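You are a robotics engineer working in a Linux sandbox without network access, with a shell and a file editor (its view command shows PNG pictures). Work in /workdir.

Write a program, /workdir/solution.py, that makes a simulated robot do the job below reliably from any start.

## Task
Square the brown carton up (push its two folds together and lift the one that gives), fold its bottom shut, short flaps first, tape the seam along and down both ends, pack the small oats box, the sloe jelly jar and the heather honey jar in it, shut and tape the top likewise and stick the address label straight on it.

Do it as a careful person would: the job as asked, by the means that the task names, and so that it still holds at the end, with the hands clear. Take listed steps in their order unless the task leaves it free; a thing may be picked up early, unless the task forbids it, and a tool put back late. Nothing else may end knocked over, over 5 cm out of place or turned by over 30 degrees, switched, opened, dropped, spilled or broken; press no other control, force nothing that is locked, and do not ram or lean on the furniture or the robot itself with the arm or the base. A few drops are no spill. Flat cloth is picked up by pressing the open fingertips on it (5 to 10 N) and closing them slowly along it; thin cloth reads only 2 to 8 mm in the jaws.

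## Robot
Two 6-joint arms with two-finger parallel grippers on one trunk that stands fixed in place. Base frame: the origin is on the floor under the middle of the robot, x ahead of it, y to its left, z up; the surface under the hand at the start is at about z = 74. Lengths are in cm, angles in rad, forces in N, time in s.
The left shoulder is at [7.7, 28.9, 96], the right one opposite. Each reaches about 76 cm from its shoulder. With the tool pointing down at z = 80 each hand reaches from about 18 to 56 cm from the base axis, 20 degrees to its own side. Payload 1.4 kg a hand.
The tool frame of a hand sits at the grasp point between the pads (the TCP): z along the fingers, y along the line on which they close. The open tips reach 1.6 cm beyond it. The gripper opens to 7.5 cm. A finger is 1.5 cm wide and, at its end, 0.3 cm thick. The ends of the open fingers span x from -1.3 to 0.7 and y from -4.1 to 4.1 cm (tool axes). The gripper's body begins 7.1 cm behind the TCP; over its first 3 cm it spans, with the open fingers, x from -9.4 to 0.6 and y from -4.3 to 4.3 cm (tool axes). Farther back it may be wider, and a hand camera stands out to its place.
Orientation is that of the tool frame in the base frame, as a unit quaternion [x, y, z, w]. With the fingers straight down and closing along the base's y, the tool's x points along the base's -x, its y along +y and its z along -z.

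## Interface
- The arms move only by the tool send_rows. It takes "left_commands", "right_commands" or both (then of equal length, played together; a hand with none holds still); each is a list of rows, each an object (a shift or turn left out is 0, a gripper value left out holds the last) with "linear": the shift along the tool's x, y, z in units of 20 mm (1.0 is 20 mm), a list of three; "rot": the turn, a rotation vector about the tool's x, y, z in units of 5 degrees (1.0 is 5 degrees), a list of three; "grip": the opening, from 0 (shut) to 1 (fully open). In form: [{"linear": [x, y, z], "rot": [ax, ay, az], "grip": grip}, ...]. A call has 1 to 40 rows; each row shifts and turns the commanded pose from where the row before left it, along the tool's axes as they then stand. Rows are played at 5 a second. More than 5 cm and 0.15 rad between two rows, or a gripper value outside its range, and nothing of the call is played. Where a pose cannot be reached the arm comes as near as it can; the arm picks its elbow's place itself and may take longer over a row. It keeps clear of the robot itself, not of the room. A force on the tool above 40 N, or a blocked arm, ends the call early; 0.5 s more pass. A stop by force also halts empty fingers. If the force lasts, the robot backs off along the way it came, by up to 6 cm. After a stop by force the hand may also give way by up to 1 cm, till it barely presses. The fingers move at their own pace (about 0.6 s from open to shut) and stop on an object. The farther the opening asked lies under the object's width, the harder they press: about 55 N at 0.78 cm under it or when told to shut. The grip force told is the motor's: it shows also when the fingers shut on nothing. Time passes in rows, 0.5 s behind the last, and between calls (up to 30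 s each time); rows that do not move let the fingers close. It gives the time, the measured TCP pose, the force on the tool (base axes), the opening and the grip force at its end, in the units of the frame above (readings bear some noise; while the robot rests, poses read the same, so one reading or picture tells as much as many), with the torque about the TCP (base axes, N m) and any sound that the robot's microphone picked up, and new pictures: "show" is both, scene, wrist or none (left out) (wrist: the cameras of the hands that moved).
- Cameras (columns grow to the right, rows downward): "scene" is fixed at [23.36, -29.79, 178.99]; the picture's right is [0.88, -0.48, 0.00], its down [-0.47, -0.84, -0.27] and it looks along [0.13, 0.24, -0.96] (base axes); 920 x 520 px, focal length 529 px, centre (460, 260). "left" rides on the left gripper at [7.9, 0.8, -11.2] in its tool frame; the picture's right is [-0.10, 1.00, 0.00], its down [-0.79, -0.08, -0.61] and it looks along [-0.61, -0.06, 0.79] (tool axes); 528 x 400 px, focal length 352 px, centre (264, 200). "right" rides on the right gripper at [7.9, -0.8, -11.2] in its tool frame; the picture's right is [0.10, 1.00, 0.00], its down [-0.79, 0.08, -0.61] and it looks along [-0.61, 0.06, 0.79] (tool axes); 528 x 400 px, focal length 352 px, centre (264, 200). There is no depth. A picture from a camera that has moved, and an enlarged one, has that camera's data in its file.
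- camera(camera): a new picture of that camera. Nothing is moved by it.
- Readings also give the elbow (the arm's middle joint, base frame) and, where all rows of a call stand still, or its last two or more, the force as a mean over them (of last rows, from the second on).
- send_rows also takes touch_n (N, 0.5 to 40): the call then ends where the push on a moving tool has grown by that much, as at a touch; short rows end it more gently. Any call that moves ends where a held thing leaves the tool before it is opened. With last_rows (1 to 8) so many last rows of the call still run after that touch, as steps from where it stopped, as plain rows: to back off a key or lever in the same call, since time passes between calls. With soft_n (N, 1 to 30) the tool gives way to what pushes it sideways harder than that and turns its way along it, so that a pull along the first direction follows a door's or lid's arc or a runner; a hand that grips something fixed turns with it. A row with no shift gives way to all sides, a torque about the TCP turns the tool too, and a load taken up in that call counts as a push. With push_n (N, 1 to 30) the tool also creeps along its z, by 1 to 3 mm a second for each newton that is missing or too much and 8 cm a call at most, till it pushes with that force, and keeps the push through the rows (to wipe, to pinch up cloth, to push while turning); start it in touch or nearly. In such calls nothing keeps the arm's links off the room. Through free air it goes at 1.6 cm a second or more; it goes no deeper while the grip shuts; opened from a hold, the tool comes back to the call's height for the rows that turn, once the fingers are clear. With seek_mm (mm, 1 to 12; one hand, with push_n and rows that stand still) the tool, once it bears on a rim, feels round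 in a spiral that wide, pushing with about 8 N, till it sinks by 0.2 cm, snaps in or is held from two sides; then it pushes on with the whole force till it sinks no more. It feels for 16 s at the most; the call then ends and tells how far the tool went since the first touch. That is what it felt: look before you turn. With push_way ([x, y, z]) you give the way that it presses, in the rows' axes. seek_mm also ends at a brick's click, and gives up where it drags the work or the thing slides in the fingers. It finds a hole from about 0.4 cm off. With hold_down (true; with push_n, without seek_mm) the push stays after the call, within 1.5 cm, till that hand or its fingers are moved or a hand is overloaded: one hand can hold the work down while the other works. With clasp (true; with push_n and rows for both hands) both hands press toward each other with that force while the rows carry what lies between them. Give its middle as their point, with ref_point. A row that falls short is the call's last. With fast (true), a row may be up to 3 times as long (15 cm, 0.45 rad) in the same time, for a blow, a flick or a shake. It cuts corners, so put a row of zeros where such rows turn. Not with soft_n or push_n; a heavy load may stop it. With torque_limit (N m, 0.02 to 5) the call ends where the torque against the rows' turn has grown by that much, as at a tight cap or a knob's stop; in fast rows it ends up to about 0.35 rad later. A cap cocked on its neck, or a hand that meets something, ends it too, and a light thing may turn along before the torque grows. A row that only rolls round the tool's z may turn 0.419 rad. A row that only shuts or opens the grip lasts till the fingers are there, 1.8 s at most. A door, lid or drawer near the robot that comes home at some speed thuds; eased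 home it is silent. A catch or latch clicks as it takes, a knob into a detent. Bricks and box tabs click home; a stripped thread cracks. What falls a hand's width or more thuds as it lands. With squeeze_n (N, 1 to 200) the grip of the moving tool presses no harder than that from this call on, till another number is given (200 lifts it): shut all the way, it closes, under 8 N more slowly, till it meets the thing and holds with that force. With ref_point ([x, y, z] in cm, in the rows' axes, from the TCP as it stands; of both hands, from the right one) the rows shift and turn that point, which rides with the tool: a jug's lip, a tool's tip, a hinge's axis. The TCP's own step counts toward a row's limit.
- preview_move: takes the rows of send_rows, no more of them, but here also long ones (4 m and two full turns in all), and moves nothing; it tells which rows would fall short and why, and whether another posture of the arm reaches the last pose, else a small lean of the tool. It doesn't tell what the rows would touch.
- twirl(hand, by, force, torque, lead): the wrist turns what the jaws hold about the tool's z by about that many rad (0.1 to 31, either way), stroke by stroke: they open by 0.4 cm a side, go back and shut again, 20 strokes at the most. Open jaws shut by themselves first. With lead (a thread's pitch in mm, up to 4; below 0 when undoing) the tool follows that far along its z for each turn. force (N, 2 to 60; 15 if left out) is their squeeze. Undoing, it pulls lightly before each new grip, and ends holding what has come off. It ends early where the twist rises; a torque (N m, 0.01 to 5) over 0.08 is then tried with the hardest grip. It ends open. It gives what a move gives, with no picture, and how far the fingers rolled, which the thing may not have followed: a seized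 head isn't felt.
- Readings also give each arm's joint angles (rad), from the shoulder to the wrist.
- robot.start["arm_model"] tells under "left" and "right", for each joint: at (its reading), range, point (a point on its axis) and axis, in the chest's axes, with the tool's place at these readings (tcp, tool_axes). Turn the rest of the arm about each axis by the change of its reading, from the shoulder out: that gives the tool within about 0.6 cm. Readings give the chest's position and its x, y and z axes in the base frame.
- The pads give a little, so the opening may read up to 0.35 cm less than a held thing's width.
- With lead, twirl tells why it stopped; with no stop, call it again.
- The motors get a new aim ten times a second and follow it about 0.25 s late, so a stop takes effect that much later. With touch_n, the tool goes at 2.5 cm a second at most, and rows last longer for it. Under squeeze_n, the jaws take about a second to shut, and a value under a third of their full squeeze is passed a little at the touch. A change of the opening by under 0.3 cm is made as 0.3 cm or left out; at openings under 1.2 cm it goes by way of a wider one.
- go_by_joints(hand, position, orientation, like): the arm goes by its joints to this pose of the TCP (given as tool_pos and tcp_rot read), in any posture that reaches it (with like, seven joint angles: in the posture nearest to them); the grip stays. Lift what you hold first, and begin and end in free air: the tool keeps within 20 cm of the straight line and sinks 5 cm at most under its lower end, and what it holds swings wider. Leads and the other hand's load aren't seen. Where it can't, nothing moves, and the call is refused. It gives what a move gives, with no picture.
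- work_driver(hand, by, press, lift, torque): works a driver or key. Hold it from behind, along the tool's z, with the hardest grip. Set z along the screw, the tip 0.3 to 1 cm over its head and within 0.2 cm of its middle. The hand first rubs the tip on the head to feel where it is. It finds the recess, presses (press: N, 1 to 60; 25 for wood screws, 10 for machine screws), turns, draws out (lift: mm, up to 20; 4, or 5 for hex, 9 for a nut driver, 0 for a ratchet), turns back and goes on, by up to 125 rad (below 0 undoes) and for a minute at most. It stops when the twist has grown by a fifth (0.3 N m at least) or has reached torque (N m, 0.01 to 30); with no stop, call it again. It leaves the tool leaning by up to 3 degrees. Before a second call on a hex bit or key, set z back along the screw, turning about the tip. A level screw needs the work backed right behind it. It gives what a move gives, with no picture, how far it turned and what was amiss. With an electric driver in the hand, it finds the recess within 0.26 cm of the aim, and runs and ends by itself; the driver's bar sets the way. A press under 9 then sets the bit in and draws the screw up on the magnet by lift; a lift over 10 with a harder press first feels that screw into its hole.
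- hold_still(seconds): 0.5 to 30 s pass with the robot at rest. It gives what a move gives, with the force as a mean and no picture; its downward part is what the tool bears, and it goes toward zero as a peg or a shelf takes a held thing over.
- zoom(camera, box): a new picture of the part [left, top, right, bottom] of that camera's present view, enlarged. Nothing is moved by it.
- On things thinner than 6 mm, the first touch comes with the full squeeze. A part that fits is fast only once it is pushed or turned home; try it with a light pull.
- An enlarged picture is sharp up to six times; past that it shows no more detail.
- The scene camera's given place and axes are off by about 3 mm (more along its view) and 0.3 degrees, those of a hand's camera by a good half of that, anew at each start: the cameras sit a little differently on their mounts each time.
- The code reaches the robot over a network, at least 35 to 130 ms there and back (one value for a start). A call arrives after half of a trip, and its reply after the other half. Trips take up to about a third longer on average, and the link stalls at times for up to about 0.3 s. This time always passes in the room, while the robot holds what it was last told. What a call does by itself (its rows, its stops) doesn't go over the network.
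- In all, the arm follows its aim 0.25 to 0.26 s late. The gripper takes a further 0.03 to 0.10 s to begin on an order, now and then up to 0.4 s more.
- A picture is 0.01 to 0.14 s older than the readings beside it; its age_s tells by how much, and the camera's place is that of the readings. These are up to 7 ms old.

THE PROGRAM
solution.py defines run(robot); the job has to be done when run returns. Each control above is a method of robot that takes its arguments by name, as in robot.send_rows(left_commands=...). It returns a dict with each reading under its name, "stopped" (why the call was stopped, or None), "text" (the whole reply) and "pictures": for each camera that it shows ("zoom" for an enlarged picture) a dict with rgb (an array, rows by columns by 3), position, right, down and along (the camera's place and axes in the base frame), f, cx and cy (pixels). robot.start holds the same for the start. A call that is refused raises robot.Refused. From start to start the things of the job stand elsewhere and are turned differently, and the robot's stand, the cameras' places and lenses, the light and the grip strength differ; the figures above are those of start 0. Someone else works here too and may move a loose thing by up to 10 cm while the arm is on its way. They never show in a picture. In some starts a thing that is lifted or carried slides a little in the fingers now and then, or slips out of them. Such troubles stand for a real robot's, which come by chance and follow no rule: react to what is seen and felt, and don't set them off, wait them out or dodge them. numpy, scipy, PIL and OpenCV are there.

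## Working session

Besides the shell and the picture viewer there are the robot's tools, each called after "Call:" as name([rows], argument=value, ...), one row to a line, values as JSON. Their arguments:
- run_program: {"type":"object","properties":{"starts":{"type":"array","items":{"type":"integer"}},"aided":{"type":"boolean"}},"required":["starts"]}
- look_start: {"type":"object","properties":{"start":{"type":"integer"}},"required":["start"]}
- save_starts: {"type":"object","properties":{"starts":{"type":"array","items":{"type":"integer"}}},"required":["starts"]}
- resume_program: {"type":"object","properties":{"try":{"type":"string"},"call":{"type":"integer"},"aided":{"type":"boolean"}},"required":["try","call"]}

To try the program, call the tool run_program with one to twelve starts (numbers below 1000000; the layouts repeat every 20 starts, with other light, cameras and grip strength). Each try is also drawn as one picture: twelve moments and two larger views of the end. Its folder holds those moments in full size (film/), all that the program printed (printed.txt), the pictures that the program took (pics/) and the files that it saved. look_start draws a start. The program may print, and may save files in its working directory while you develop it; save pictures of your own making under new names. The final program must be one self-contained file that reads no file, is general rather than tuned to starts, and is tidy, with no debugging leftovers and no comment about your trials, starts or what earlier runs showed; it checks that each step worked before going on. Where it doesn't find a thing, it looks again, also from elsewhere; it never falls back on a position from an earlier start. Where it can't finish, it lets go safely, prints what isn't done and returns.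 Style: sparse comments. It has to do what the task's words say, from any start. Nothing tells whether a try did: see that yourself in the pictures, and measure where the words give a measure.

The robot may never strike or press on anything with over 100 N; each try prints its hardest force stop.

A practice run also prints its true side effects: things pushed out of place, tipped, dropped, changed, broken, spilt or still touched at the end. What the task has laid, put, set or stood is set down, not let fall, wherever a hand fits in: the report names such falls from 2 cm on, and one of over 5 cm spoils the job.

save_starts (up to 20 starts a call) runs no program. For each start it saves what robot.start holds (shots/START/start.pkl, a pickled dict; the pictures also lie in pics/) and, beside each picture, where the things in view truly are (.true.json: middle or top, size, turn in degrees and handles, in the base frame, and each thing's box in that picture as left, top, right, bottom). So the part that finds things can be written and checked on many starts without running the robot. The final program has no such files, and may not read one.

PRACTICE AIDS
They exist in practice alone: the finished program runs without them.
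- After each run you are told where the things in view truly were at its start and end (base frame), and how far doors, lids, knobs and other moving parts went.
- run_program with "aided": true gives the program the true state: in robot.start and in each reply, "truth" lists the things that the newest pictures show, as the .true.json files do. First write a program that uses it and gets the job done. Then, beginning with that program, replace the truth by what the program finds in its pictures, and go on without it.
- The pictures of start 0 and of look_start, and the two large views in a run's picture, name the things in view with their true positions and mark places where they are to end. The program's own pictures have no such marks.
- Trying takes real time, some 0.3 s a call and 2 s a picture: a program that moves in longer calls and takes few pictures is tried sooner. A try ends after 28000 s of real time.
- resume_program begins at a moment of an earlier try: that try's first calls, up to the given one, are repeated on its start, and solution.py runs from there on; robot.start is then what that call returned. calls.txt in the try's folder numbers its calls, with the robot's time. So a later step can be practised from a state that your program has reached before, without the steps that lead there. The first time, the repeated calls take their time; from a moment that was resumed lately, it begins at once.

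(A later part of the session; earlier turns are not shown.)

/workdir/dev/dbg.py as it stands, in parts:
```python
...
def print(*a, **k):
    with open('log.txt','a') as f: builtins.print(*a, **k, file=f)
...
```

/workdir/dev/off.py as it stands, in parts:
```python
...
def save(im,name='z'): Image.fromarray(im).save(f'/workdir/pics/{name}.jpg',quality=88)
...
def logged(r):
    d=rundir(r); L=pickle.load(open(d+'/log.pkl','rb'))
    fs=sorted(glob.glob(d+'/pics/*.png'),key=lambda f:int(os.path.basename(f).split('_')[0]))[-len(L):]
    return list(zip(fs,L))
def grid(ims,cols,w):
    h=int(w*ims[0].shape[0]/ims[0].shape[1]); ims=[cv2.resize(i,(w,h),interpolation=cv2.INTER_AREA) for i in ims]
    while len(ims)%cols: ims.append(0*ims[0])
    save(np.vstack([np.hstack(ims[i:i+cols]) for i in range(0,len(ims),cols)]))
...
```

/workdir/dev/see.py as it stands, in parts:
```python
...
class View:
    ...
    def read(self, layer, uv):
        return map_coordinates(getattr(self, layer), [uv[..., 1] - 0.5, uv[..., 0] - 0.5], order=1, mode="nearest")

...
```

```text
truly, at the start (base frame, cm): brown carton middle [34.8, -13.6, 74.2], turned -87.0 degrees; small oats box middle [28.6, 32.1, 75.8], turned -26.0 degrees; brown carton inside top [30.4, -13.8, 81.8], turned -87.0 degrees; sloe jelly jar middle [22.2, 13.4, 77.1], turned 87.0 degrees; heather honey jar middle [35.9, 7.0, 77.1], turned -150.0 degrees; address label middle [44.8, 21.3, 81.5], turned -109.0 degrees; brown carton left wall middle [34.7, -10.1, 74.8], turned to 2.0 degrees (shut 90.0, open 0.0); brown carton left bottom flap middle [26.2, -10.5, 74.8], turned to 0.0 degrees (shut 90.0, open 0.0); brown carton front bottom flap middle [26.0, -14.0, 74.2], turned to 0.0 degrees (shut 90.0, open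 0.0); brown carton left top flap middle [43.1, -9.6, 74.8], turned to 0.0 degrees (shut 90.0, open 0.0); brown carton front top flap middle [43.7, -13.1, 74.2], turned to 0.0 degrees (shut 90.0, open 0.0); brown carton back wall middle [35.6, -28.5, 75.1], turned to 178.0 degrees (shut 90.0, open 0.0); brown carton back bottom flap middle [26.7, -29.0, 75.1], turned to 0.0 degrees (shut 90.0, open 0.0); label feeder middle [47.2, 20.4, 77.7], turned -109.0 degrees; brown carton back top flap middle [44.5, -28.1, 75.1], turned to 0.0 degrees (shut 90.0, open 0.0); carton leaflet middle [67.3, -13.8, 87.3], turned -94.0 degrees
truly, at the end (base frame, cm): brown carton middle [47.0, -11.0, 79.2], turned -82.0 degrees; address label middle [36.3, -12.6, 84.5], turned -172.0 degrees; brown carton right top flap middle [40.3, -19.5, 83.9], turned to 90.3 degrees (shut 90.0, open 0.0); brown carton right wall middle [40.9, -23.3, 79.2], turned to 88.5 degrees (shut 90.0, open 0.0); brown carton back top flap middle [35.6, -12.9, 84.3], turned to 90.2 degrees (shut 90.0, open 0.0); brown carton back wall middle [31.8, -13.5, 79.2], turned to 91.5 degrees (shut 90.0, open 0.0); red tape gun middle [39.0, -54.8, 76.9], turned 23.0 degrees; brown carton right bottom flap middle [40.3, -19.5, 74.5], turned to 89.7 degrees (shut 90.0, open 0.0); brown carton front top flap middle [43.2, -11.5, 84.3], turned to 90.2 degrees (shut 90.0, open 0.0); brown carton left top flap middle [38.5, -4.9, 83.9], turned to 89.9 degrees (shut 90.0, open 0.0); brown carton left wall middle [37.9, -1.1, 79.2], turned to 88.5 degrees (shut 90.0, open 0.0); label feeder middle [47.2, 20.4, 77.7], turned -109.0 degrees
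truly, parts that move: brown carton left wall turns from 90 (shut) to 0 (open) degrees: 2 at the start, 2 to 135 on the way, 88.5 at the end; brown carton left bottom flap turns from 90 (shut) to 0 (open) degrees: 0 at the start, -0.4 to 170.8 on the way, 89.7 at the end; brown carton front bottom flap turns from 90 (shut) to 0 (open) degrees: 0 at the start, -1.5 to 90.4 on the way, 90 at the end; brown carton left top flap turns from 90 (shut) to 0 (open) degrees: 0 at the start, -52.6 to 111.9 on the way, 89.9 at the end; brown carton front top flap turns from 90 (shut) to 0 (open) degrees: 0 at the start, -20 to 90.3 on the way, 90.2 at the end; brown carton back wall turns from 90 (shut) to 0 (open) degrees: 178 at the start, 45 to 178 on the way, 91.5 at the end; brown carton back bottom flap turns from 90 (shut) to 0 (open) degrees: 0 at the start, -8.6 to 90.4 on the way, 90 at the end; brown carton back top flap turns from 90 (shut) to 0 (open) degrees: 0 at the start, -25.3 to 90.4 on the way, 90.2 at the end
reached 20

start 203: the program ran to its end; ended at 1320 s after 899 calls; force stops 0; side effects: parcel label is still touched; picture: runs/164_start203/film.png
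truly, at the start (base frame, cm): brown carton middle [41.6, -11.0, 74.2], turned -82.0 degrees; small oats box middle [35.7, 31.1, 75.8], turned 81.0 degrees; brown carton inside top [37.1, -11.6, 81.8], turned -82.0 degrees; sloe jelly jar middle [40.1, 8.2, 77.1], turned -162.0 degrees; heather honey jar middle [53.6, 11.1, 77.1], turned -24.0 degrees; address label middle [46.5, 25.1, 81.5], turned -107.0 degrees; brown carton left bottom flap middle [32.7, -8.7, 74.8], turned to 0.0 degrees (shut 90.0, open 0.0); brown carton front bottom flap middle [32.8, -12.3, 74.2], turned to 0.0 degrees (shut 90.0, open 0.0); brown carton left wall middle [41.1, -7.5, 74.8], turned to 2.0 degrees (shut 90.0, open 0.0); brown carton back bottom flap middle [34.9, -27.1, 75.1], turned to 0.0 degrees (shut 90.0, open 0.0); brown carton left top flap middle [49.5, -6.3, 74.8], turned to 0.0 degrees (shut 90.0, open 0.0); brown carton front top flap middle [50.4, -9.7, 74.2], turned to 0.0 degrees (shut 90.0, open 0.0); label feeder middle [49.0, 24.3, 77.7], turned -107.0 degrees; brown carton back wall middle [43.7, -25.8, 75.1], turned to 178.0 degrees (shut 90.0, open 0.0); brown carton back top flap middle [52.5, -24.6, 75.1], turned to 0.0 degrees (shut 90.0, open 0.0)
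truly, at the end (base frame, cm): brown carton middle [47.3, -11.5, 79.2], turned -81.0 degrees; address label middle [31.3, 34.1, 95.2], turned -8.0 degrees; brown carton right top flap middle [40.8, -20.1, 83.8], turned to 91.1 degrees (shut 90.0, open 0.0); brown carton right wall middle [41.4, -23.8, 79.2], turned to 88.8 degrees (shut 90.0, open 0.0); brown carton back top flap middle [35.9, -13.5, 84.3], turned to 90.3 degrees (shut 90.0, open 0.0); brown carton back wall middle [32.2, -14.1, 79.2], turned to 91.2 degrees (shut 90.0, open 0.0); brown carton front top flap middle [43.5, -12.0, 84.3], turned to 90.3 degrees (shut 90.0, open 0.0); label feeder middle [49.0, 24.3, 77.7], turned -107.0 degrees; red tape gun middle [51.0, -53.4, 76.9], turned 27.0 degrees; brown carton left top flap middle [38.7, -5.5, 83.9], turned to 90.0 degrees (shut 90.0, open 0.0); brown carton left wall middle [38.0, -1.7, 79.2], turned to 88.8 degrees (shut 90.0, open 0.0)
truly, parts that move: brown carton left bottom flap turns from 90 (shut) to 0 (open) degrees: 0 at the start, -8.1 to 155.7 on the way, 89.7 at the end; brown carton front bottom flap turns from 90 (shut) to 0 (open) degrees: 0 at the start, -20.7 to 90.3 on the way, 90 at the end; brown carton left wall turns from 90 (shut) to 0 (open) degrees: 2 at the start, 2 to 135 on the way, 88.8 at the end; brown carton back bottom flap turns from 90 (shut) to 0 (open) degrees: 0 at the start, -18.8 to 90.3 on the way, 90 at the end; brown carton left top flap turns from 90 (shut) to 0 (open) degrees: 0 at the start, -52.4 to 109.8 on the way, 90 at the end; brown carton front top flap turns from 90 (shut) to 0 (open) degrees: 0 at the start, -19.1 to 90.3 on the way, 90.3 at the end; brown carton back wall turns from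 90 (shut) to 0 (open) degrees: 178 at the start, 45 to 178 on the way, 91.2 at the end; brown carton back top flap turns from 90 (shut) to 0 (open) degrees: 0 at the start, -21.6 to 90.4 on the way, 90.3 at the end
FAILED 19 stick the label on the label was not found again

start 204: the program ran to its end; ended at 550 s after 256 calls; force stops 1, the hardest at 40 N; side effects: none; picture: runs/164_start204/film.png
truly, at the start (base frame, cm): brown carton middle [38.0, -22.9, 74.2], turned -79.0 degrees; small oats box middle [22.5, 12.3, 75.8], turned -65.0 degrees; brown carton inside top [33.6, -23.7, 81.8], turned -79.0 degrees; sloe jelly jar middle [34.3, 1.7, 77.1], turned 156.0 degrees; heather honey jar middle [20.8, -5.6, 77.1], turned -68.0 degrees; address label middle [48.3, 9.3, 81.5], turned -104.0 degrees; brown carton left bottom flap middle [29.0, -21.0, 74.8], turned to 0.0 degrees (shut 90.0, open 0.0); brown carton front bottom flap middle [29.3, -24.5, 74.2], turned to 0.0 degrees (shut 90.0, open 0.0); brown carton left wall middle [37.3, -19.4, 74.8], turned to 2.0 degrees (shut 90.0, open 0.0); brown carton left top flap middle [45.7, -17.8, 74.8], turned to 0.0 degrees (shut 90.0, open 0.0); brown carton back bottom flap middle [32.1, -39.3, 75.1], turned to 0.0 degrees (shut 90.0, open 0.0); brown carton front top flap middle [46.7, -21.2, 74.2], turned to 0.0 degrees (shut 90.0, open 0.0); brown carton back wall middle [40.8, -37.6, 75.1], turned to 178.0 degrees (shut 90.0, open 0.0); brown carton back top flap middle [49.5, -35.9, 75.1], turned to 0.0 degrees (shut 90.0, open 0.0); label feeder middle [50.8, 8.7, 77.7], turned -104.0 degrees; carton leaflet middle [67.5, -23.6, 87.3], turned -76.0 degrees
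truly, at the end (base frame, cm): brown carton middle [35.2, -10.0, 74.2], turned -83.0 degrees; small oats box middle [28.6, 17.1, 75.8], turned -20.0 degrees; brown carton inside top [30.8, -10.5, 81.8], turned -83.0 degrees; sloe jelly jar middle [36.1, 24.9, 77.1], turned -159.0 degrees; heather honey jar middle [26.1, 29.7, 77.1], turned -69.0 degrees; address label middle [48.3, 9.3, 81.5], turned -104.0 degrees; brown carton right bottom flap middle [28.9, -28.8, 77.1], turned to 0.1 degrees (shut 90.0, open 0.0); brown carton back bottom flap middle [28.0, -24.7, 80.4], turned to 0.2 degrees (shut 90.0, open 0.0); brown carton right wall middle [37.3, -27.8, 77.1], turned to 23.0 degrees (shut 90.0, open 0.0); brown carton back wall middle [36.8, -23.7, 80.4], turned to 157.0 degrees (shut 90.0, open 0.0); brown carton left bottom flap middle [26.3, -6.8, 77.5], turned to -0.0 degrees (shut 90.0, open 0.0); brown carton right top flap middle [45.7, -26.8, 77.2], turned to 0.6 degrees (shut 90.0, open 0.0); brown carton back top flap middle [45.7, -22.6, 80.4], turned to 0.7 degrees (shut 90.0, open 0.0); brown carton left wall middle [34.8, -5.8, 77.5], turned to 23.0 degrees (shut 90.0, open 0.0); red tape gun middle [41.0, -61.4, 76.9], turned 31.0 degrees; brown carton front bottom flap middle [26.4, -11.0, 74.2], turned to 1.1 degrees (shut 90.0, open 0.0)
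truly, parts that move: brown carton left bottom flap turns from 90 (shut) to 0 (open) degrees: 0 at the start, -0.1 to 0 on the way, -0 at the end; brown carton front bottom flap turns from 90 (shut) to 0 (open) degrees: 0 at the start, 0 to 1.2 on the way, 1.1 at the end; brown carton left wall turns from 90 (shut) to 0 (open) degrees: 2 at the start, 2 to 66.2 on the way, 23 at the end; brown carton left top flap turns from 90 (shut) to 0 (open) degrees: 0 at the start, -0.3 to 0.7 on the way, 0.6 at the end; brown carton back bottom flap turns from 90 (shut) to 0 (open) degrees: 0 at the start, 0 to 0.2 on the way, 0.2 at the end; brown carton front top flap turns from 90 (shut) to 0 (open) degrees: 0 at the start, 0 to 1.4 on the way, 0.7 at the end; brown carton back wall turns from 90 (shut) to 0 (open) degrees: 178 at the start, 113.8 to 178 on the way, 157 at the end; brown carton back top flap turns from 90 (shut) to 0 (open) degrees: 0 at the start, 0 to 0.7 on the way, 0.7 at the end
FAILED 3 stand it up a way was out of reach
```

```bash
cd /workdir/dev; for s in 200 203 210; do echo "## $s"; awk '/== label/{p=1} p' /workdir/runs/164_start$s/log.txt | grep -v -E 'look#|stop 1|stop 2|anchored|tight' | cut -c1-150 | head -22; done
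```

```text
## 200
== label () t1344
   feeder room -0.9
   spin 2 1 1.8
   feeder room 1.7
   found label k0 0.40 true[51.  15.4 81.5] yaw-59.0 tilt0 err[-0.4 -0.6] -0
   [1375.6] nipped | l [45.9 11.9 82.3] e[-0.4  0.3 -0. ] r1.3 F[0 0 0] w0.00
   label in hand [10.02 -0.2   0.23  0.01  0.59] 0.83 [0.63 0.14 0.02 0.3  0.06]
   label on top [-0.32 -1.82  0.4 ] 0.1
FAILED it does not lie straight on the top
## 203
== label () t1271
   feeder room 21.8
   found label k0 0.46 true[46.5 25.1 81.5] yaw-107.0 tilt0 err[-0.5 -0.5] 2
   [1285.8] nipped | l [40.7 25.7 82.9] e[ 0.2 -0.1  0.6] r2.1 F[-3  1  0] w0.01
   label in hand [9.9 0.  0.  0.  0.7] 0.0 [0.7  1.   0.15 0.3  0.2 ]
   label in hand [ 9.9  0.   0.  -0.   0.7] 0.0 [0.7  1.   0.15 0.3  0.2 ]
   label in hand [9.9 0.  0.  0.  0.7] 0.0 [0.7  1.   0.15 0.3  0.2 ]
   AMISS the label is not in the fingers
== label () t1304
   feeder room 21.5
FAILED the label was not found again
## 210
== label () t1816
   feeder room -2.4
   spin 8 1 1.6
   feeder room 1.2
   found label k0 0.67 true[51.8 -4.  81.5] yaw-71.0 tilt0 err[0.5 2.2] 0
   [1852.2] nipped anew | l [46.2 -3.9 82.5] e[0.2 0.  0.6] r2.7 F[ 1 -1 -1] w0.05
   [1852.2] nipped | l [46.2 -3.9 82.5] e[0.2 0.  0.6] r2.7 F[ 1 -1 -1] w0.05
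   label in hand [9.9 0.  0.  0.  0.7] 0.0 [0.7  1.   0.15 0.3  0.2 ]
   label in hand [9.9  0.12 0.03 0.   0.67] 0.17 [0.7  0.73 0.12 0.3  0.18]
   label in hand [9.9 0.  0.  0.  0.7] 0.0 [0.7  1.   0.15 0.3  0.2 ]
   AMISS the label is not in the fingers
== label () t1871
   feeder room 2.4
   found label k2 0.28 true[40.1  9.7 85.6] yaw-118.0 tilt83 err[ 1.9 -2.5] 55
   feeder room 6.3
   AMISS a way was out of reach
== label () t1938
   feeder room 6.3
   AMISS a way was out of reach
== label () t1959
   feeder room 6.5
   AMISS a way was out of reach
```

```bash
cd /workdir/dev; for s in 200 203 210; do echo "## $s"; awk '/== label/{p=1} p' /workdir/runs/164_start$s/log.txt | grep -E 'look#|stop|~|tight' | cut -c1-150 | head -9; done; python3 - <<'EOF'
exec(open('off.py').read())
import re
ims=[]
for s,pat in (('200',None),('203',None),('210',None)):
    r='164_start'+s; LG=logged(r)
    txt=open(f'/workdir/runs/{r}/log.txt').read().split('== label')[1]
    n=int(re.findall(r'look#(\d+)',txt.split('nipped')[0])[-1])
    print(s,n,[LG[i][0].split('/')[-1] for i in range(n,min(n+9,len(LG)))])
EOF
```

```text
## 200
   look#340 slr [0.58] d0.09 o[ 39.3 -12.5  79.2] yaw-79 th92 err[-0.5 -0.4] 0 th0 flaps 90 90 90 90 / 90 90 90 90
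   look#343 slr [0.61] d0.16 o[ 39.3 -12.5  79.2] yaw-79 th92 err[-0.5 -0.5] 0 th1 flaps 90 90 90 90 / 90 90 90 90
   look#346 slr [0.74] d0.17 o[ 40.1 -15.2  79.2] yaw-77 th92 err[-0.5 -0.4] 0 th0 flaps 90 90 90 90 / 90 90 90 90
   look#349 slr [0.6] d0.10 o[ 40.1 -15.3  79.2] yaw-77 th92 err[-0.5 -0.5] 0 th0 flaps 90 90 90 90 / 90 90 90 90
   look#355 slr [0.55] d0.14 o[ 39.4 -16.7  79.2] yaw-74 th92 err[-0.4 -0.7] 1 th0 flaps 90 90 90 90 / 90 90 90 90
   look#358 slr [0.6] d0.10 o[ 39.4 -16.8  79.2] yaw-74 th92 err[-0.5 -0.5] 0 th1 flaps 90 90 90 90 / 90 90 90 90
## 203
   look#363 slr [0.57] d0.16 o[ 39.7 -12.8  79.2] yaw-81 th91 err[-0.9 -0.2] 1 th-0 flaps 90 90 90 91 / 91 90 90 90
   look#371 slr [0.59] d0.13 o[ 39.7 -12.8  79.2] yaw-81 th91 err[-0.9 -0.3] 1 th1 flaps 90 90 90 91 / 91 90 90 90
## 210
   look#444 slr [0.71] d0.13 o[ 35.1 -14.5  79.2] yaw-85 th91 err[0.2 1.4] 1 th-1 flaps 90 90 90 92 / 90 90 90 90
   look#447 slr [0.54] d0.14 o[ 35.1 -14.5  79.2] yaw-85 th91 err[0.1 1.4] 0 th-1 flaps 90 90 90 92 / 90 90 90 90
   look#450 slr [0.57] d0.15 o[ 38.6 -30.8  79.2] yaw-80 th91 err[0.  1.3] 0 th-1 flaps 90 90 90 92 / 90 90 90 90
   look#453 slr [0.66] d0.11 o[ 38.6 -30.8  79.2] yaw-80 th91 err[0.1 1.5] 0 th-0 flaps 90 90 90 92 / 90 90 90 90
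   look#461 slr [0.65] d0.12 o[ 38.6 -30.8  79.2] yaw-80 th91 err[0.2 1.3] 0 th1 flaps 90 90 90 92 / 90 90 90 90
   ! tight way 0.3 ('left', 'stand:-3.3')
   ! stop 1909.1  ["left n: row 10 (row 10: the arm would meet the robot's body; short by 3.6 cm and 0.087 rad)"]
   ! tight way 0.3 ('left', 'stand:-3.3')
   ! stop 1919.6  ["left n: row 3 (row 3: the arm would meet the robot's body; short by 4.3 cm and 0.105 rad)"]
200 349 ['931_zoom.png', '932_left.png', '940_zoom.png', '943_zoom.png', '944_left.png', '945_right.png', '963_zoom.png', '964_left.png', '965_right.png']
203 363 ['920_zoom.png', '921_left.png', '928_zoom.png', '931_zoom.png', '934_zoom.png', '940_zoom.png', '941_left.png', '942_right.png', '946_zoom.png']
210 453 ['1179_zoom.png', '1180_left.png', '1190_zoom.png', '1193_zoom.png', '1196_zoom.png', '1201_zoom.png', '1202_left.png', '1203_right.png', '1207_zoom.png']
```

```bash
cd /workdir/dev; python3 - <<'EOF'
exec(open('off.py').read())
def g(r,n):
    im=np.array(Image.open(glob.glob(f'/workdir/runs/164_start{r}/pics/{n}_*.png')[0]).convert('RGB'))
    return im if im.shape[1]==528 else cv2.resize(im[:,116:804],(528,400),interpolation=cv2.INTER_AREA)
import glob
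grid([g(200,n) for n in (931,940,943,963)]+[g(203,n) for n in (920,928,931,940)]+[g(210,n) for n in (1179,1190,1193,1196)],4,360)
EOF
```

```text
(no output)
```

View /workdir/pics/z.jpg

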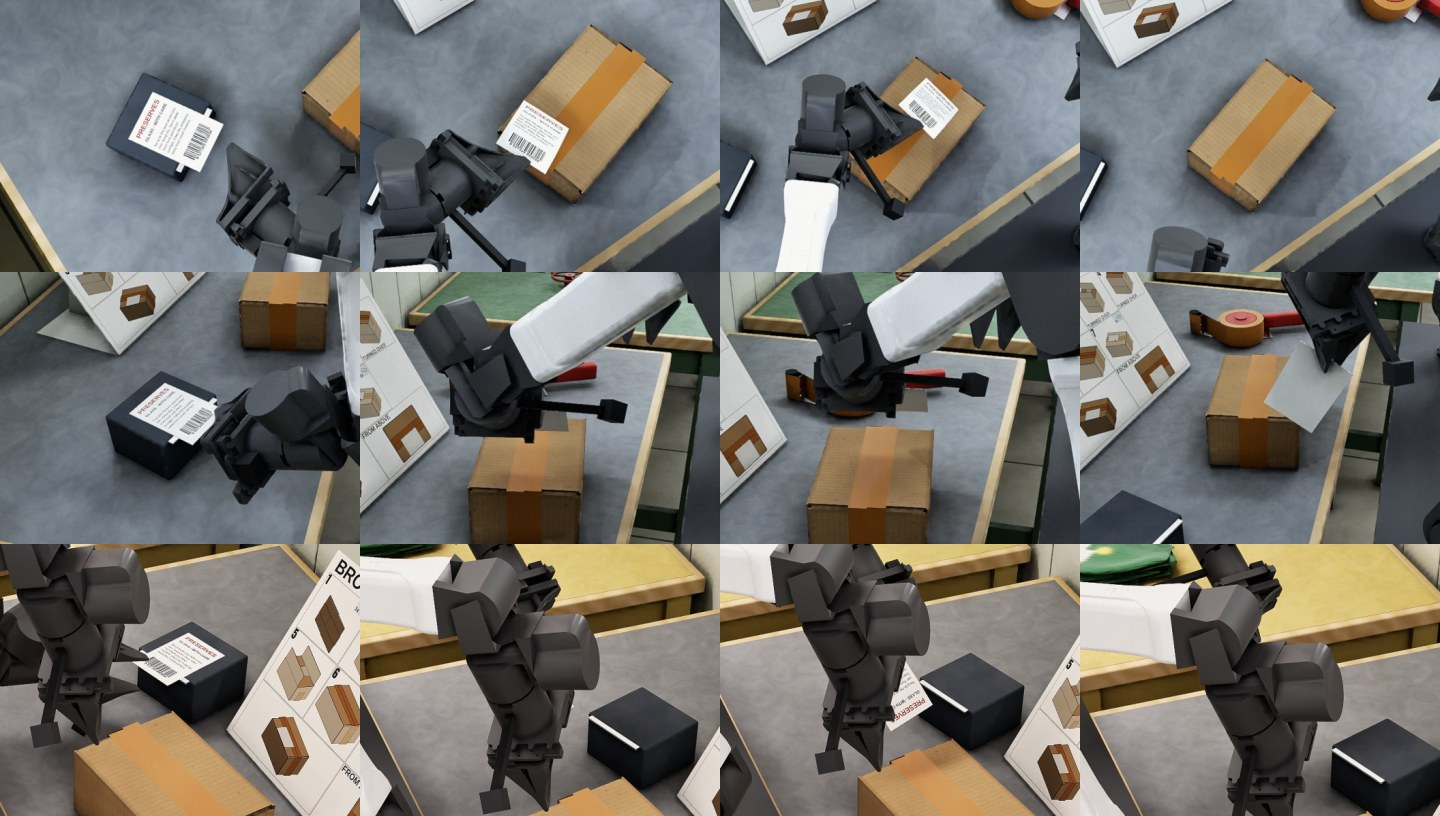

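```bash
cd /workdir/dev; echo "## 215"; awk '/== shut_short/{p=1} p' /workdir/runs/164_start215/log.txt | cut -c1-165 | grep -v -E 'stands|rake' | head -48; echo "## 201"; awk '/== lay_over/{p=1} p' /workdir/runs/164_start201/log.txt | cut -c1-165 | head -24;  echo "## 204"; awk '/== open_up/{p=1} p' /workdir/runs/164_start204/log.txt | cut -c1-165 | grep -v -E '^   (open|touch) ' | head -42
```

```text
## 215
== shut_short () t239
   look#92 slr [0.62] d0.11 o[ 37.9 -13.   86.6] yaw-75 th90 err[0.5 0.4] 0 th-0 flaps -1 1 0 1 / -3 2 -0 1
   pinch left 1.4
   look#95 slr [0.55] d0.12 o[ 37.9 -13.   86.6] yaw-75 th90 err[0.3 0.2] 0 th-0 flaps -1 1 0 1 / -2 1 -1 2
   look#98 slr [0.61] d0.12 o[ 38.  -13.3  86.6] yaw-75 th89 err[0.3 0.2] 0 th-0 flaps -1 1 -1 1 / -2 1 -0 2
   look#101 slr [0.53] d0.23 o[ 38.  -13.3  86.6] yaw-75 th89 err[0.4 0.3] 2 th1 flaps -1 1 -1 1 / -2 2 0 1
   lag 0 1.1 0.0 [-0.5  0.5]
   lag 0 -0.2 -0.2 [-0.4  0.2]
   lag 1 -0.3 -0.4 [-0.4  0.2]
   lag 2 -0.0 -0.4 [-0.3  0.3]
   lag 3 -0.3 -0.2 [-0.2  0.5]
   lag 4 -1.3 0.2 [-0.1  0.9]
   lag 5 -1.6 0.3 [-0.1  0.9]
   look#104 slr [0.63] d0.10 o[ 38.1 -13.   86.6] yaw-74 th88 err[0.3 0.3] 0 th-0 flaps -1 1 -1 91 / -2 1 -1 87
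   pinch front 2.0
   look#107 slr [0.6] d0.11 o[ 38.1 -13.   86.6] yaw-74 th88 err[0.4 0.1] 0 th1 flaps -1 1 -1 91 / -2 1 -2 87
   look#110 slr [0.57] d0.10 o[ 38.3 -12.9  86.7] yaw-74 th87 err[0.4 0.1] 0 th1 flaps -2 1 -1 91 / -2 1 -2 87
   look#113 slr [0.57] d0.14 o[ 38.3 -12.9  86.6] yaw-74 th87 err[0.4 0.1] 0 th1 flaps -2 1 -1 91 / -2 1 -2 87
   lag 0 0.9 0.2 [-0.1  0. ]
   lag 0 0.4 -0.1 [-0.1  0.1]
   lag 1 0.1 -0.2 [-0.1  0.1]
   lag 2 -0.4 -0.1 [-0.1  0. ]
   lag 3 -1.0 -0.1 [ 0. -0.]
   lag 4 -3.4 0.1 [ 0.1 -0.3]
   lag 5 -1.7 0.2 [ 0.1 -0.3]
   look#116 slr [0.63] d0.11 o[ 38.3 -12.9  86.6] yaw-74 th87 err[0.2 0.2] 0 th-0 flaps -2 1 88 91 / -1 -0 89 87
-- ck 6 call 231 real 484
== shut_long () t304
   back 2.0
   front 2.0
   plough 22 -1.2 0.0 [-0.9 -0.5] 0.0
   plough 42 -1.4 0.7 [-0.9 -0.5] 0.0
   plough 58 -0.7 -0.2 [-1.  -0.6] 0.0
   plough 74 -1.3 0.1 [-0.9 -0.5] 0.0
   plough 90 -1.0 0.4 [-0.6 -0.4] 0.0
   plough 91 -1.1 -0.7 [-0.6 -0.4] 0.0
   hook 30 -0.4 [0.2 0.4 0.4] [-0.  0.] 0.0
   hook 50 -0.3 [0.  0.4 0.3] [0.1 0.1] 0.0
   hook 48 -0.9 [0.4 0.5 0.8] [-0.5 -0.3] 0.0
   hook 61 -0.1 [-0.1  0.3  0.1] [-0.5 -0.3] 0.0
   hook 74 0.8 [-1.1  0.3 -0.4] [-0.5 -0.3] 0.0
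   hook 74 0.7 [-1.1  0.2 -0.4] [-0.5 -0.3] 1.2
   hook 74 0.7 [-1.   0.2 -0.3] [-0.5 -0.3] 2.2
   hook 86 -0.1 [-3.  -0.   0.7] [-0.7 -0.3] 3.2
   hook 91 -0.0 [-2.8  0.1  0.3] [-0.7 -0.3] 3.2
   AMISS the back flap does not go down
== shut_long () t344
   look#119 slr [0.6  0.57 0.37 0.6  0.59 0.47 0.62 0.58 0.43] d0.14 o[ 37.3 -13.4  86.6] yaw-84 th90 err[0.3 0.2] 0 th-0 flaps 53 20 88 91 / 101 19 89 88
## 201
== lay_over () t599
   look#190 slr [0.69] d0.09 o[ 36.7 -19.4  86.6] yaw-78 th90 err[-0.1  0.8] 2 th-1 flaps 90 90 90 90 / 90 90 90 90
   clasp 90 [-1.4  1. ]
   clasp 75 [0.6 2. ]
   clasp 60 [1.8 2.1]
   look#193 slr [0.83] d0.13 o[ 36.7 -19.4  86.6] yaw-78 th90 err[-0.3  0.8] 0 th-1 flaps 90 90 90 90 / 90 90 90 90
   look#196 slr [0.76 0.27] d0.12 o[ 40.2 -18.9  81.9] yaw-77 th90 err[-0.3  0.4] 0 th-2 flaps 90 nan 90 90 / 90 90 90 90
-- ck 10 call 418 real 1021
== set_upright () t623
   look#199 slr [0.78] d0.13 o[ 40.2 -18.9  81.9] yaw-77 th90 err[-0.3  0.5] 0 th2 flaps 1 1 0 0 / -0 0 1 1
   clasp 90 [-1.2  2.1]
   clasp 75 [-0.3  2.2]
   clasp 60 [1.4 2.3]
   look#202 slr [0.78] d0.14 o[ 40.2 -18.9  81.9] yaw-77 th90 err[-0.4  0.6] 0 th1 flaps nan 1 0 0 / 0 0 1 0
   look#205 slr [0.19 0.05] d0.28 o[ 32.  -15.2  82.3] yaw-79 th90 err[-1.8  0.8] 29 th2 flaps 1 1 0 0 / -0 0 -0 -1
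   look#208 slr [0.19 0.04] d0.27 o[ 32.  -15.2  82.3] yaw-79 th90 err[-1.8  0.8] 29 th2 flaps 1 1 0 0 / -0 0 -0 -1
   wide search 0.21696128 0.21399422418935043
   look#214 slr [0.21] d0.19 o[ 32.  -15.2  82.3] yaw-79 th90 err[0.3 0.4] 61 th1 flaps 1 1 0 0 / -0 0 0 2
   AMISS the carton is not where or as it should be
== set_upright () t653
   look#217 slr [0.19 0.11] d0.27 o[ 32.  -15.2  82.3] yaw-79 th90 err[-1.8  0.8] 29 th2 flaps 1 1 0 0 / -0 0 -0 -1
   look#220 slr [0.19 0.11] d0.30 o[ 32.  -15.2  82.3] yaw-79 th90 err[-1.8  0.8] 29 th2 flaps 1 1 0 0 / -0 0 -0 -1
   wide search 0.2462184 0.1894397743467385
   look#226 slr [0.25] d0.20 o[ 32.  -15.2  82.3] yaw-79 th90 err[0.3 0.4] 61 th1 flaps 1 1 0 0 / -0 1 0 1
## 204
== open_up () t122
   look#44 s [0.75] d0.13 o[ 39.4 -30.2  74.6] yaw-79 th2 err[ 0.8 -0.1] 0 th2 flaps nan 0 nan -0 / -0 0 0 0
   place 0.4 [ 38. -15.] -72 False
   drag 4 [ 0.  0. -1.] [ 38. -15.] -72
   look#47 slr [0.7] d0.13 o[ 39.4 -30.2  74.6] yaw-79 th2 err[ 0.8 -0.1] 0 th-1 flaps 0 0 0 -0 / 0 0 0 0
   [132.5] pressed | r [ 40.2 -30.3  76.5] e[0.7 0.2 0.8] r1.2 F[ 1 -1  6] w7.49
   [135.1] slid | r [ 39.6 -20.4  76.6] e[ 0.5 -0.4  1.1] r1.2 F[-1 -3  6] w7.49
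   look#50 slr [0.75] d0.09 o[ 39.2 -21.4  74.6] yaw-82 th2 err[ 1.  -0.2] 0 th-2 flaps 0 0 0 -0 / 0 -0 -0 0
   place 0.1 [ 38. -15.] -72 False
   drag 4 [ 0.  0. -1.] [ 38. -15.] -72
   look#53 slr [0.64] d0.08 o[ 39.3 -21.4  74.6] yaw-82 th2 err[ 1.  -0.4] 0 th-2 flaps 0 0 0 nan / -1 0 0 0
   [153.8] pressed | r [ 40.  -21.6  76.6] e[0.6 0.2 0.9] r1.4 F[ 1 -1  4] w7.49
   [155.9] slid | r [ 39.  -22.5  76.5] e[2.6 1.9 1.6] r6.4 F[2 2 9] w7.49
   look#56 slr [0.72] d0.09 o[ 38.4 -22.2  74.6] yaw-77 th2 err[ 0.9 -0.2] 0 th-2 flaps 0 0 0 -0 / 0 -0 -0 0
   look#59 slr [0.88] d0.11 o[ 38.4 -22.2  74.6] yaw-77 th2 err[ 1.  -0.1] 0 th-0 flaps 0 0 0 -0 / -1 1 1 0
   [173.2] table | l [30.8 -1.4 75.2] e[ 0.7 -0.6  1.2] r2.1 F[-2  1  6] w0.00 | r [ 44.5 -43.7  75.7] e[0.5 0.  1. ] r1.1 F[1 0 3] w1.51
   ! stop 180.9 stopped in row 6 (right hand): the force on the tool passed its limit at 40 N (the readings are from after the []
   AMISS stopped in row 6 (right hand): the force on the tool passed its limit at 40 N (the readings are from
== open_up () t187
   look#62 slr [0.61] d0.08 o[ 36.9 -19.9  75.7] yaw-75 th10 err[ 1.2 -0.1] 0 th-2 flaps nan 0 -0 0 / -0 -0 -0 -0
   place 1.6 [ 36.19 -12.83] -75 True
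   place 1.6 [ 36.19 -12.83] -75 True
   look#65 slr [0.89] d0.09 o[ 36.9 -19.9  75.7] yaw-75 th10 err[ 0.9 -0.1] 0 th-0 flaps 1 0 -0 0 / -1 1 -0 -0
   [196.3] table | l [32.   1.  75.2] e[ 0.3 -0.6  0.9] r1.6 F[0 1 4] w0.00 | r [ 42.3 -39.8  75.7] e[-1.4  1.7  1.2] r4.2 F[-3  0  5] w1.30
   look#68 slr [0.72 0.72 0.72 0.47] d0.10 o[ 36.7 -18.2  76.3] yaw-79 th15 err[ 0.8 -0.1] 0 th-1 flaps 1 0 -0 0 / 0 0 -0 0
== open_up () t210
   look#71 slr [0.73] d0.10 o[ 36.7 -18.2  76.3] yaw-79 th15 err[ 0.8 -0.1] 0 th-1 flaps 1 0 -0 0 / -0 0 -0 0
   place 0.8 [ 36.01 -11.12] -79 True
   place 0.8 [ 36.01 -11.12] -79 True
   look#74 slr [0.84] d0.10 o[ 36.7 -18.2  76.3] yaw-79 th15 err[0.8 0. ] 0 th-0 flaps 1 0 -0 0 / -0 0 -0 -0
   [217.1] table | l [32.6  2.8 75.2] e[ 0.2 -0.6  0.8] r1.2 F[0 1 4] w0.00 | r [ 40.5 -38.7  75.6] e[-1.2  1.6  1. ] r4.1 F[ 3 -2  4] w0.79
   look#77 slr [0.71 0.7  0.69 0.4 ] d0.11 o[ 36.  -16.8  77.3] yaw-83 th23 err[ 0.8 -0.1] 0 th-3 flaps 1 0 -0 0 / 0 0 -0 0
-- ck 3 call 167 real 339
== raise_tube () t231
   look#80 slr [0.68] d0.12 o[ 36.  -16.8  77.3] yaw-83 th23 err[ 0.8 -0.1] 0 th-3 flaps 1 0 -0 0 / -0 1 -0 -0
   stand room -1.3
   ! tight way 1.8 ('right', 'stand:-2.8')
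   ! stop 247.2  ['rightan: row 1 (row 1: joint 4 at its end (1 is at the shoulder); short by 0.8 cm and 0.017 rad)']
   ! stop 252.6  ["rightan: row 24 (row 24: the arm would meet the robot's body; short by 1.3 cm and 0.035 rad)"]
   anchored right 0.0 None
   ! tight way 1.6 ('right', 'stand:-2.8')
   ! stop 262.0  ["rightan: row 9 (row 9: the arm would meet the robot's body; short by 1.5 cm and 0.035 rad)"]
```

```bash
cd /workdir/dev; grep -v '#D$' s_open.py | sed -n '1,60p;92,200p' | cut -c1-210
```

```text
# ---------------------------------------------------------------- squaring the carton up

FACING, STILTS, UPRIGHT = rad(-77), 12.6, 5.45
NOTCHES = 0.74, 0.86, 0.62, 0.98, 0.7, 0.55, 0.8, 1.1
SHUT = dict.fromkeys(SIDE, 0)


def folds(flat):
    e, n = level(flat.a)
    front = flat.wall("front")[0] * [1, 1, 0] + TABLE * Z
    return front - LONG * e, front + (LONG + 2 * SHORT) * e, e, n


def swung(P, e, angle):
    """The right hand's pose once the fold that it pushes at P has swung up to this angle."""
    rise = lambda a: (2 * SHORT - min(1.5, (a - 2) / 40)) * (e * math.cos(rad(a)) + Z * math.sin(rad(a)))
    return tip(apply(P, TIP) + rise(angle) - rise(2), turn(np.cross(Z, e), rad(min(angle / 4, 12))) @ P[:3, :3])


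def opening_hands(flat, blocks, edge):
    """The room and the first pose of each hand, whose fingertips have to rest on the table."""
    A, C, e, n = folds(flat)
    lefts, rights = [], []
    for aside, s, lean in itertools.product((0, -3.3, 3.3), (-1, 1), (0.5, 0.36)):
        cost = abs(aside) / 8 + 2 * (0.5 - lean)
        L, R = (tip(p + aside * n + 0.5 * Z, axes(k * lean * e - Z, x=s * n)) for p, k in ((A - 2 * e, 1), (C + 2.5 * e, -1)))
        lefts.append((cost + max(0, edge + 2 - apply(L, TIP)[0]), [L, pose(1.5 * e) @ L, backed(L, 0, 6)]))
        rights.append((cost + max(0, edge + 2 - apply(R, TIP)[0]), [R, pose(-2.5 * e) @ swung(R, e, 55), pose(-2.5 * e) @ swung(R, e, 108)]))
    found = pick("left", lefts, blocks, 3.5, opening=0.5), pick("right", rights, blocks, 3.5, opening=1.5)
    return min(room - cost for room, (cost, _) in found), *(way[0] for _, (_, way) in found)


def best_place(carton, needs, effort):
    """Of the places to lay the carton, the one where the least of these measures of room is greatest."""
    here, angle, yaw = carton.wall("front")[0][:2], carton.angle, azimuth(carton.a)
    places = [(0.0, *here, yaw)]
    for x, y, k in itertools.product(np.arange(28, 58, 2.5), np.arange(-32.5, 1, 2.5), np.radians(np.arange(-108, -53, 9))):
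        places.append((effort + math.dist(here, (x, y)) / 30 + abs(wrap(k - yaw)), x, y, k))
    best = -99.0, carton
    for cost, x, y, k in sorted(places):
        room, place = 2.1, lying((x, y), k, angle) if cost else carton
        if room - cost <= best[0]:
            break
        for need in needs:
            if room - cost > best[0]:
                room = min(room, (found := need(place)), 1.05 + 0.3 * found)
        if room - cost > best[0]:
            best = room - cost, place
    return best[1]


def laid(carton):
    return on_table((*carton.wall("front")[0][:2], azimuth(carton.a)))


def raising(carton, goal, tilt, roll, slant):
    """Poses and openings of the right hand as it takes the upper flap and stands the carton up on its far end, drawing that end in."""
    a, n = level(carton.a)
        return self.around(*GOODS)

    def site(self, x, y, suits=lambda place: True):
        """The nearest place where the carton has room to stand and turn."""
        grid = sorted(itertools.product(np.arange(self.edge + 8.5, 52, 0.5), np.arange(-38, 1, 0.5)), key=lambda p: math.dist(p, (x, y)))
        roomy = lambda p: clearance(vec((*p, TABLE + 6, 15.5), (*p, TABLE + 20, 15.5)), self.fixed()) > 0
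        return vec(*next((p for p in grid if roomy(p) and suits(p)), grid[0]))

    def lying_room(self, place, blocks):
        """The robot's stand juts out over the table, low enough to stop the rising flaps."""
        return min(clearance(place.cloud(), blocks), clearance(place.cloud(), [STAND]) + 0.5, place.wall("front")[0][0] - self.edge - 6)

    def flat_spot(self, blocks, effort=1.1):
        """Where the flat carton leaves the hands room to open it."""
        return best_place(self.carton, [lambda c: self.lying_room(c, blocks) + 0.5, lambda c: opening_hands(c, blocks, self.edge)[0]], effort)

    def raising_spot(self, tube, hands):
        """Where to these hands can take the opened carton, so that it can be stood up."""
        blocks, goal = self.around(), standing(self.bench, FACING, STILTS, tube.angle)
        carrying = lambda c: min(margin(h, laid(c) @ inv(laid(tube)) @ T, blocks) for h, way in hands.items() for T in way)
        return best_place(tube, [lambda c: self.lying_room(c, blocks), carrying, lambda c: raising_hand(c, goal, blocks)[0]], 0.6)

    def slide(self, hand, way, press, mend=0.0):
        """Fingertips pressed on a thing draw it along."""
        pull = 0.4 * press * (way[-1] - way[0])[:3, 3] / max(2, gap(way[0], way[-1])[0])
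        self.go(hand, [backed(way[0], 0, 1), pushing(hand, way[0], -0.6 * press * Z)], speed=4)
        way = [backed(T, 0, max(0, -self.miss(hand, way[0])[2])) for T in way]
        self.go(hand, [pushing(hand, T, pull - press * Z) for T in way], speed=6)
        self.shift(hand, np.clip(self.miss(hand, way[-1]), -mend, mend) * [1, 1, 0], speed=7)
        self.go(hand, [pushing(hand, self.at(hand), -2 * Z), ease(hand, backed(self.at(hand), 0, 5))], speed=8)

    def drag(self, goal):
        start, end = laid(self.carton), laid(goal)
        places = [blend(start, pose(1.3 * unit(end[:3, 3] - start[:3, 3] + 1e-6)) @ end, s) for s in np.linspace(0, 1, 5)]
        variants = [(math.hypot(along - 7.5, aside) / 6 + abs(tilt) / 60, [T @ tip((along, aside, 1), turn(Z, rad(k)) @ turn(Y, rad(tilt)) @ DOWN) for T in places])
                    for along in (7.5, 4, 11) for aside in (0, -3.5, 3.5) for k in range(0, 360, 45) for tilt in (0, 15, -15, -30, -42)]
        room, (_, way) = pick("right", variants, self.around(), enough=4, opening=OPENING)
        self.park("left")
        self.approach(right=backed(way[0], 0, 4), grips={"right": OPENING})
        self.slide("right", way, 8, mend=2.0)
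        self.carton = goal
        self.park()
        self.look(loose=3.0, bend=0.01)

    def push_open(self, notch):
        """On each hand one fingertip rests on the table, which sets the other one's corner at the height of the notch in its fold.
        Both push, and the right one lifts."""
        A, C, e, n = folds(self.carton)
        _, L, R = opening_hands(self.carton, self.around(), self.edge)
        gauge = lambda T, height: height / abs(T[2, 1]) - 0.65
        self.approach(left=backed(L, 0, 5), right=backed(R, 0, 5), grips={"left": gauge(L, 0.35), "right": gauge(R, notch)}, squeeze_n=200)
        self.move(left=[backed(L, 0, 0.8), pushing("left", backed(L, 0, -0.3), -4 * Z)], right=[backed(R, 0, 0.8), pushing("right", backed(R, 0, -0.3), -4 * Z)], speed=4)
        along = lambda hand: apply(self.at(hand), TIP) @ e
        span = lambda: along("right") - along("left")
        L, R = (pose(way * e + (self.at(h)[2, 3] - T[2, 3]) * Z) @ T for h, T, way in (("left", L, 1.5), ("right", R, -2.2)))
        for force in (3, 7):
            self.move(left=pushing("left", L, force * e - (3 + force) * Z), right=pushing("right", R, -force * e - 4 * Z), speed=5)
            L, R = (pose((along(h) - apply(T, TIP) @ e) * e) @ T for h, T in (("left", L), ("right", R)))
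        before, low = span(), self.at("right")[2, 3]

        def press(steps, moves=None):
            line = lambda a: unit(2 * LONG * e + 2 * SHORT * (e * math.cos(rad(a)) + Z * math.sin(rad(a))))
            steps = list(zip(steps, moves or [np.eye(4)] * len(steps)))
            self.move(left=[pushing("left", D @ L, D[:3, :3] @ (F * e - (F - 1 if F < 5 else 4 + 0.6 * F) * Z)) for (a, F), D in steps], speed=7,
                      right=[pushing("right", D @ swung(R, e, a), -F * D[:3, :3] @ line(a)) for (a, F), D in steps])
        press([(0, 11), (4, 16), (10, 21), (18, 21), (28, 16), (42, 11)])
        tube, moved = lying(apply(L, TIP) + (LONG + 0.5) * e + ((A - apply(L, TIP)) @ n) * n, azimuth(e), rad(42)), np.eye(4)
        rise = self.at("right")[2, 3] - low
        if rise > 4.5 and before - span() < 8.8:
            press([(55, 8), (68, 5.5), (90, 4), (108, 3)])
            goal = self.raising_spot(tube, {"left": [L, backed(L, 3, 3)], "right": [swung(R, e, 108)]})
            moves = [blend(laid(tube), laid(goal), s) @ inv(laid(tube)) for s in np.linspace(0, 1, 6)]
            if goal is not tube:
                press([(105, 3.2)] * 6, moves)
            tube, moved = goal, moves[-1]
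        P, e = self.at("right"), tube.a
        self.move(left=[moved @ backed(L, 1, 1.5), moved @ backed(L, 3, 5)], right=[ease("right", pose(d * e + up * Z) @ P) for d, up in ((7, 2.5), (15, 3))], speed=10)
        self.carton = tube
        self.park()
        self.look(*(lying(tube.wall("front")[0], azimuth(e), rad(a)) for a in (42, 20, 2, 65)), loose=3.0, shear=0.2, bend=0.02)

    def stand_up(self, goal):
        """The jaws close lightly while the flap turns into line with them, or the carton would slide away."""
        before = self.carton
        room, (_, _, (reach, scoop, lift)) = raising_hand(before, goal, self.around())
        self.park("left", clear=np.vstack([goal.cloud(), *(balls("right", T) for T in reach + lift)]))
        self.approach(right=reach[0], grips={"right": OPENING})
        self.go("right", [reach[1], scoop[0]], speed=8)
        self.jaws("right", 0, squeeze_n=6)
        self.go("right", scoop[1:], speed=5)
        self.nip("right")
        self.maybe = [goal, before]
        self.go("right", [ease("right", T) for T in lift], speed=8)
        self.carton = goal
        self.let_go("right", opening=5)
        self.park("right")

    def nip(self, *hands):
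        self.play({h: [self.aim[h]] * 3 for h in hands}, dict.fromkeys(hands, 0), squeeze_n=25)
        if not all(0.12 < self.width(h) < 0.9 for h in hands):
            raise Amiss("the fingers do not hold one flap")

    def let_go(self, *hands, opening=3.0):
        self.play({h: [self.at(h)] * 2 for h in hands}, dict.fromkeys(hands, opening))
        self.move(**{h: ease(h, backed(self.aim[h], 4.5)) for h in hands}, speed=10)
```

```bash
cd /workdir/dev; awk '/== shut_long \(\) t344/{p=1} p' /workdir/runs/164_start215/log.txt | cut -c1-150 | grep -v -E 'stands|rake' | head -34; python3 - <<'EOF'
from PIL import Image
ims=[]
for s in (215,201,204):
    im=Image.open(f'/workdir/runs/164_start{s}/film.png').convert('RGB'); print(im.size)
    ims.append(im.crop((0,600,640,1000)).resize((480,300)))
    ims.append(im.crop((640,400,1280,600)).resize((960,300)))
W=Image.new('RGB',(1440,900))
for k in range(3): W.paste(ims[2*k],(0,300*k)); W.paste(ims[2*k+1],(480,300*k))
W.save('/workdir/pics/z.jpg',quality=85)
EOF
```

```text
== shut_long () t344
   look#119 slr [0.6  0.57 0.37 0.6  0.59 0.47 0.62 0.58 0.43] d0.14 o[ 37.3 -13.4  86.6] yaw-84 th90 err[0.3 0.2] 0 th-0 flaps 53 20 88 91 / 101 19 8
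   back 2.0
   front 2.0
   plough 22 -3.5 -1.1 [-1.  -0.1] 0.0
   plough 42 -3.3 -0.2 [-1.1 -0.1] 0.0
   plough 58 -3.0 -0.6 [-1.1 -0.1] 0.0
   plough 74 -3.2 -0.4 [-1.  -0.1] 0.0
   plough 90 -1.2 -0.4 [-0.7 -0.2] 0.0
   plough 91 -1.2 -1.7 [-0.6 -0.1] 0.0
   hook 30 -0.2 [ 0.3  0.2 -0.1] [-0.  0.] 0.0
   hook 50 0.1 [ 0.1  0.1 -0.2] [-0.  0.] 0.0
   ! stop 368.3 stopped in row 7 (left hand): the force on the tool passed its limit at 40 N (the readings are from after the  []
   AMISS stopped in row 7 (left hand): the force on the tool passed its limit at 40 N (the readings are from 
== shut_long () t374
   look#122 slr [0.61 0.6  0.53 0.59 0.59 0.52 0.52 0.53 0.51] d0.11 o[ 36.3 -13.4  86.6] yaw-93 th88 err[0.3 0.1] 0 th1 flaps 53 20 89 91 / 51 26 88 
   back 2.0
   front 2.0
   plough 22 -3.4 -0.2 [-0.9  0. ] 0.0
   plough 42 -3.2 0.5 [-0.9  0.1] 0.0
   plough 58 -3.1 -0.4 [-1.   0.1] 0.0
   plough 74 -2.9 -0.7 [-0.8  0. ] 0.0
   plough 90 -2.8 -1.5 [-0.6  0.1] 0.0
   plough 91 -2.8 -2.5 [-1.3  0.3] 0.0
   hook 30 -1.2 [ 1.  -0.5  0.5] [-1.  -0.2] 0.0
   hook 50 -0.0 [-0.1 -0.9  0. ] [-2.1 -0.8] 0.0
   hook 48 -2.6 [ 2.5 -0.1  1.2] [-1.4 -0.8] 0.0
   hook 61 -2.6 [3.3 1.3 2.1] [-1.4 -0.4] 0.0
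   hook 74 -1.4 [2.8 1.6 1.3] [-1.3 -0.4] 0.0
   hook 86 -0.6 [2.7 2.3 0.4] [-1.3 -0.2] 0.0
   hook 91 -0.4 [3.1 2.2 0.3] [-1.2 -0.2] 0.0
   AMISS the back flap does not go down
== shut_long () t408
   look#125 slr [0.08 0.06 0.05 0.05 0.02 0.04 0.07 0.03 0.07] d0.60 o[ 27.3 -12.   86.1] yaw-112 th88 err[ 7.3 -1.7] 22 th-1 flaps 53 14 91 91 / 6 20
(1280, 1000)
(1280, 1000)
(1280, 1000)
```

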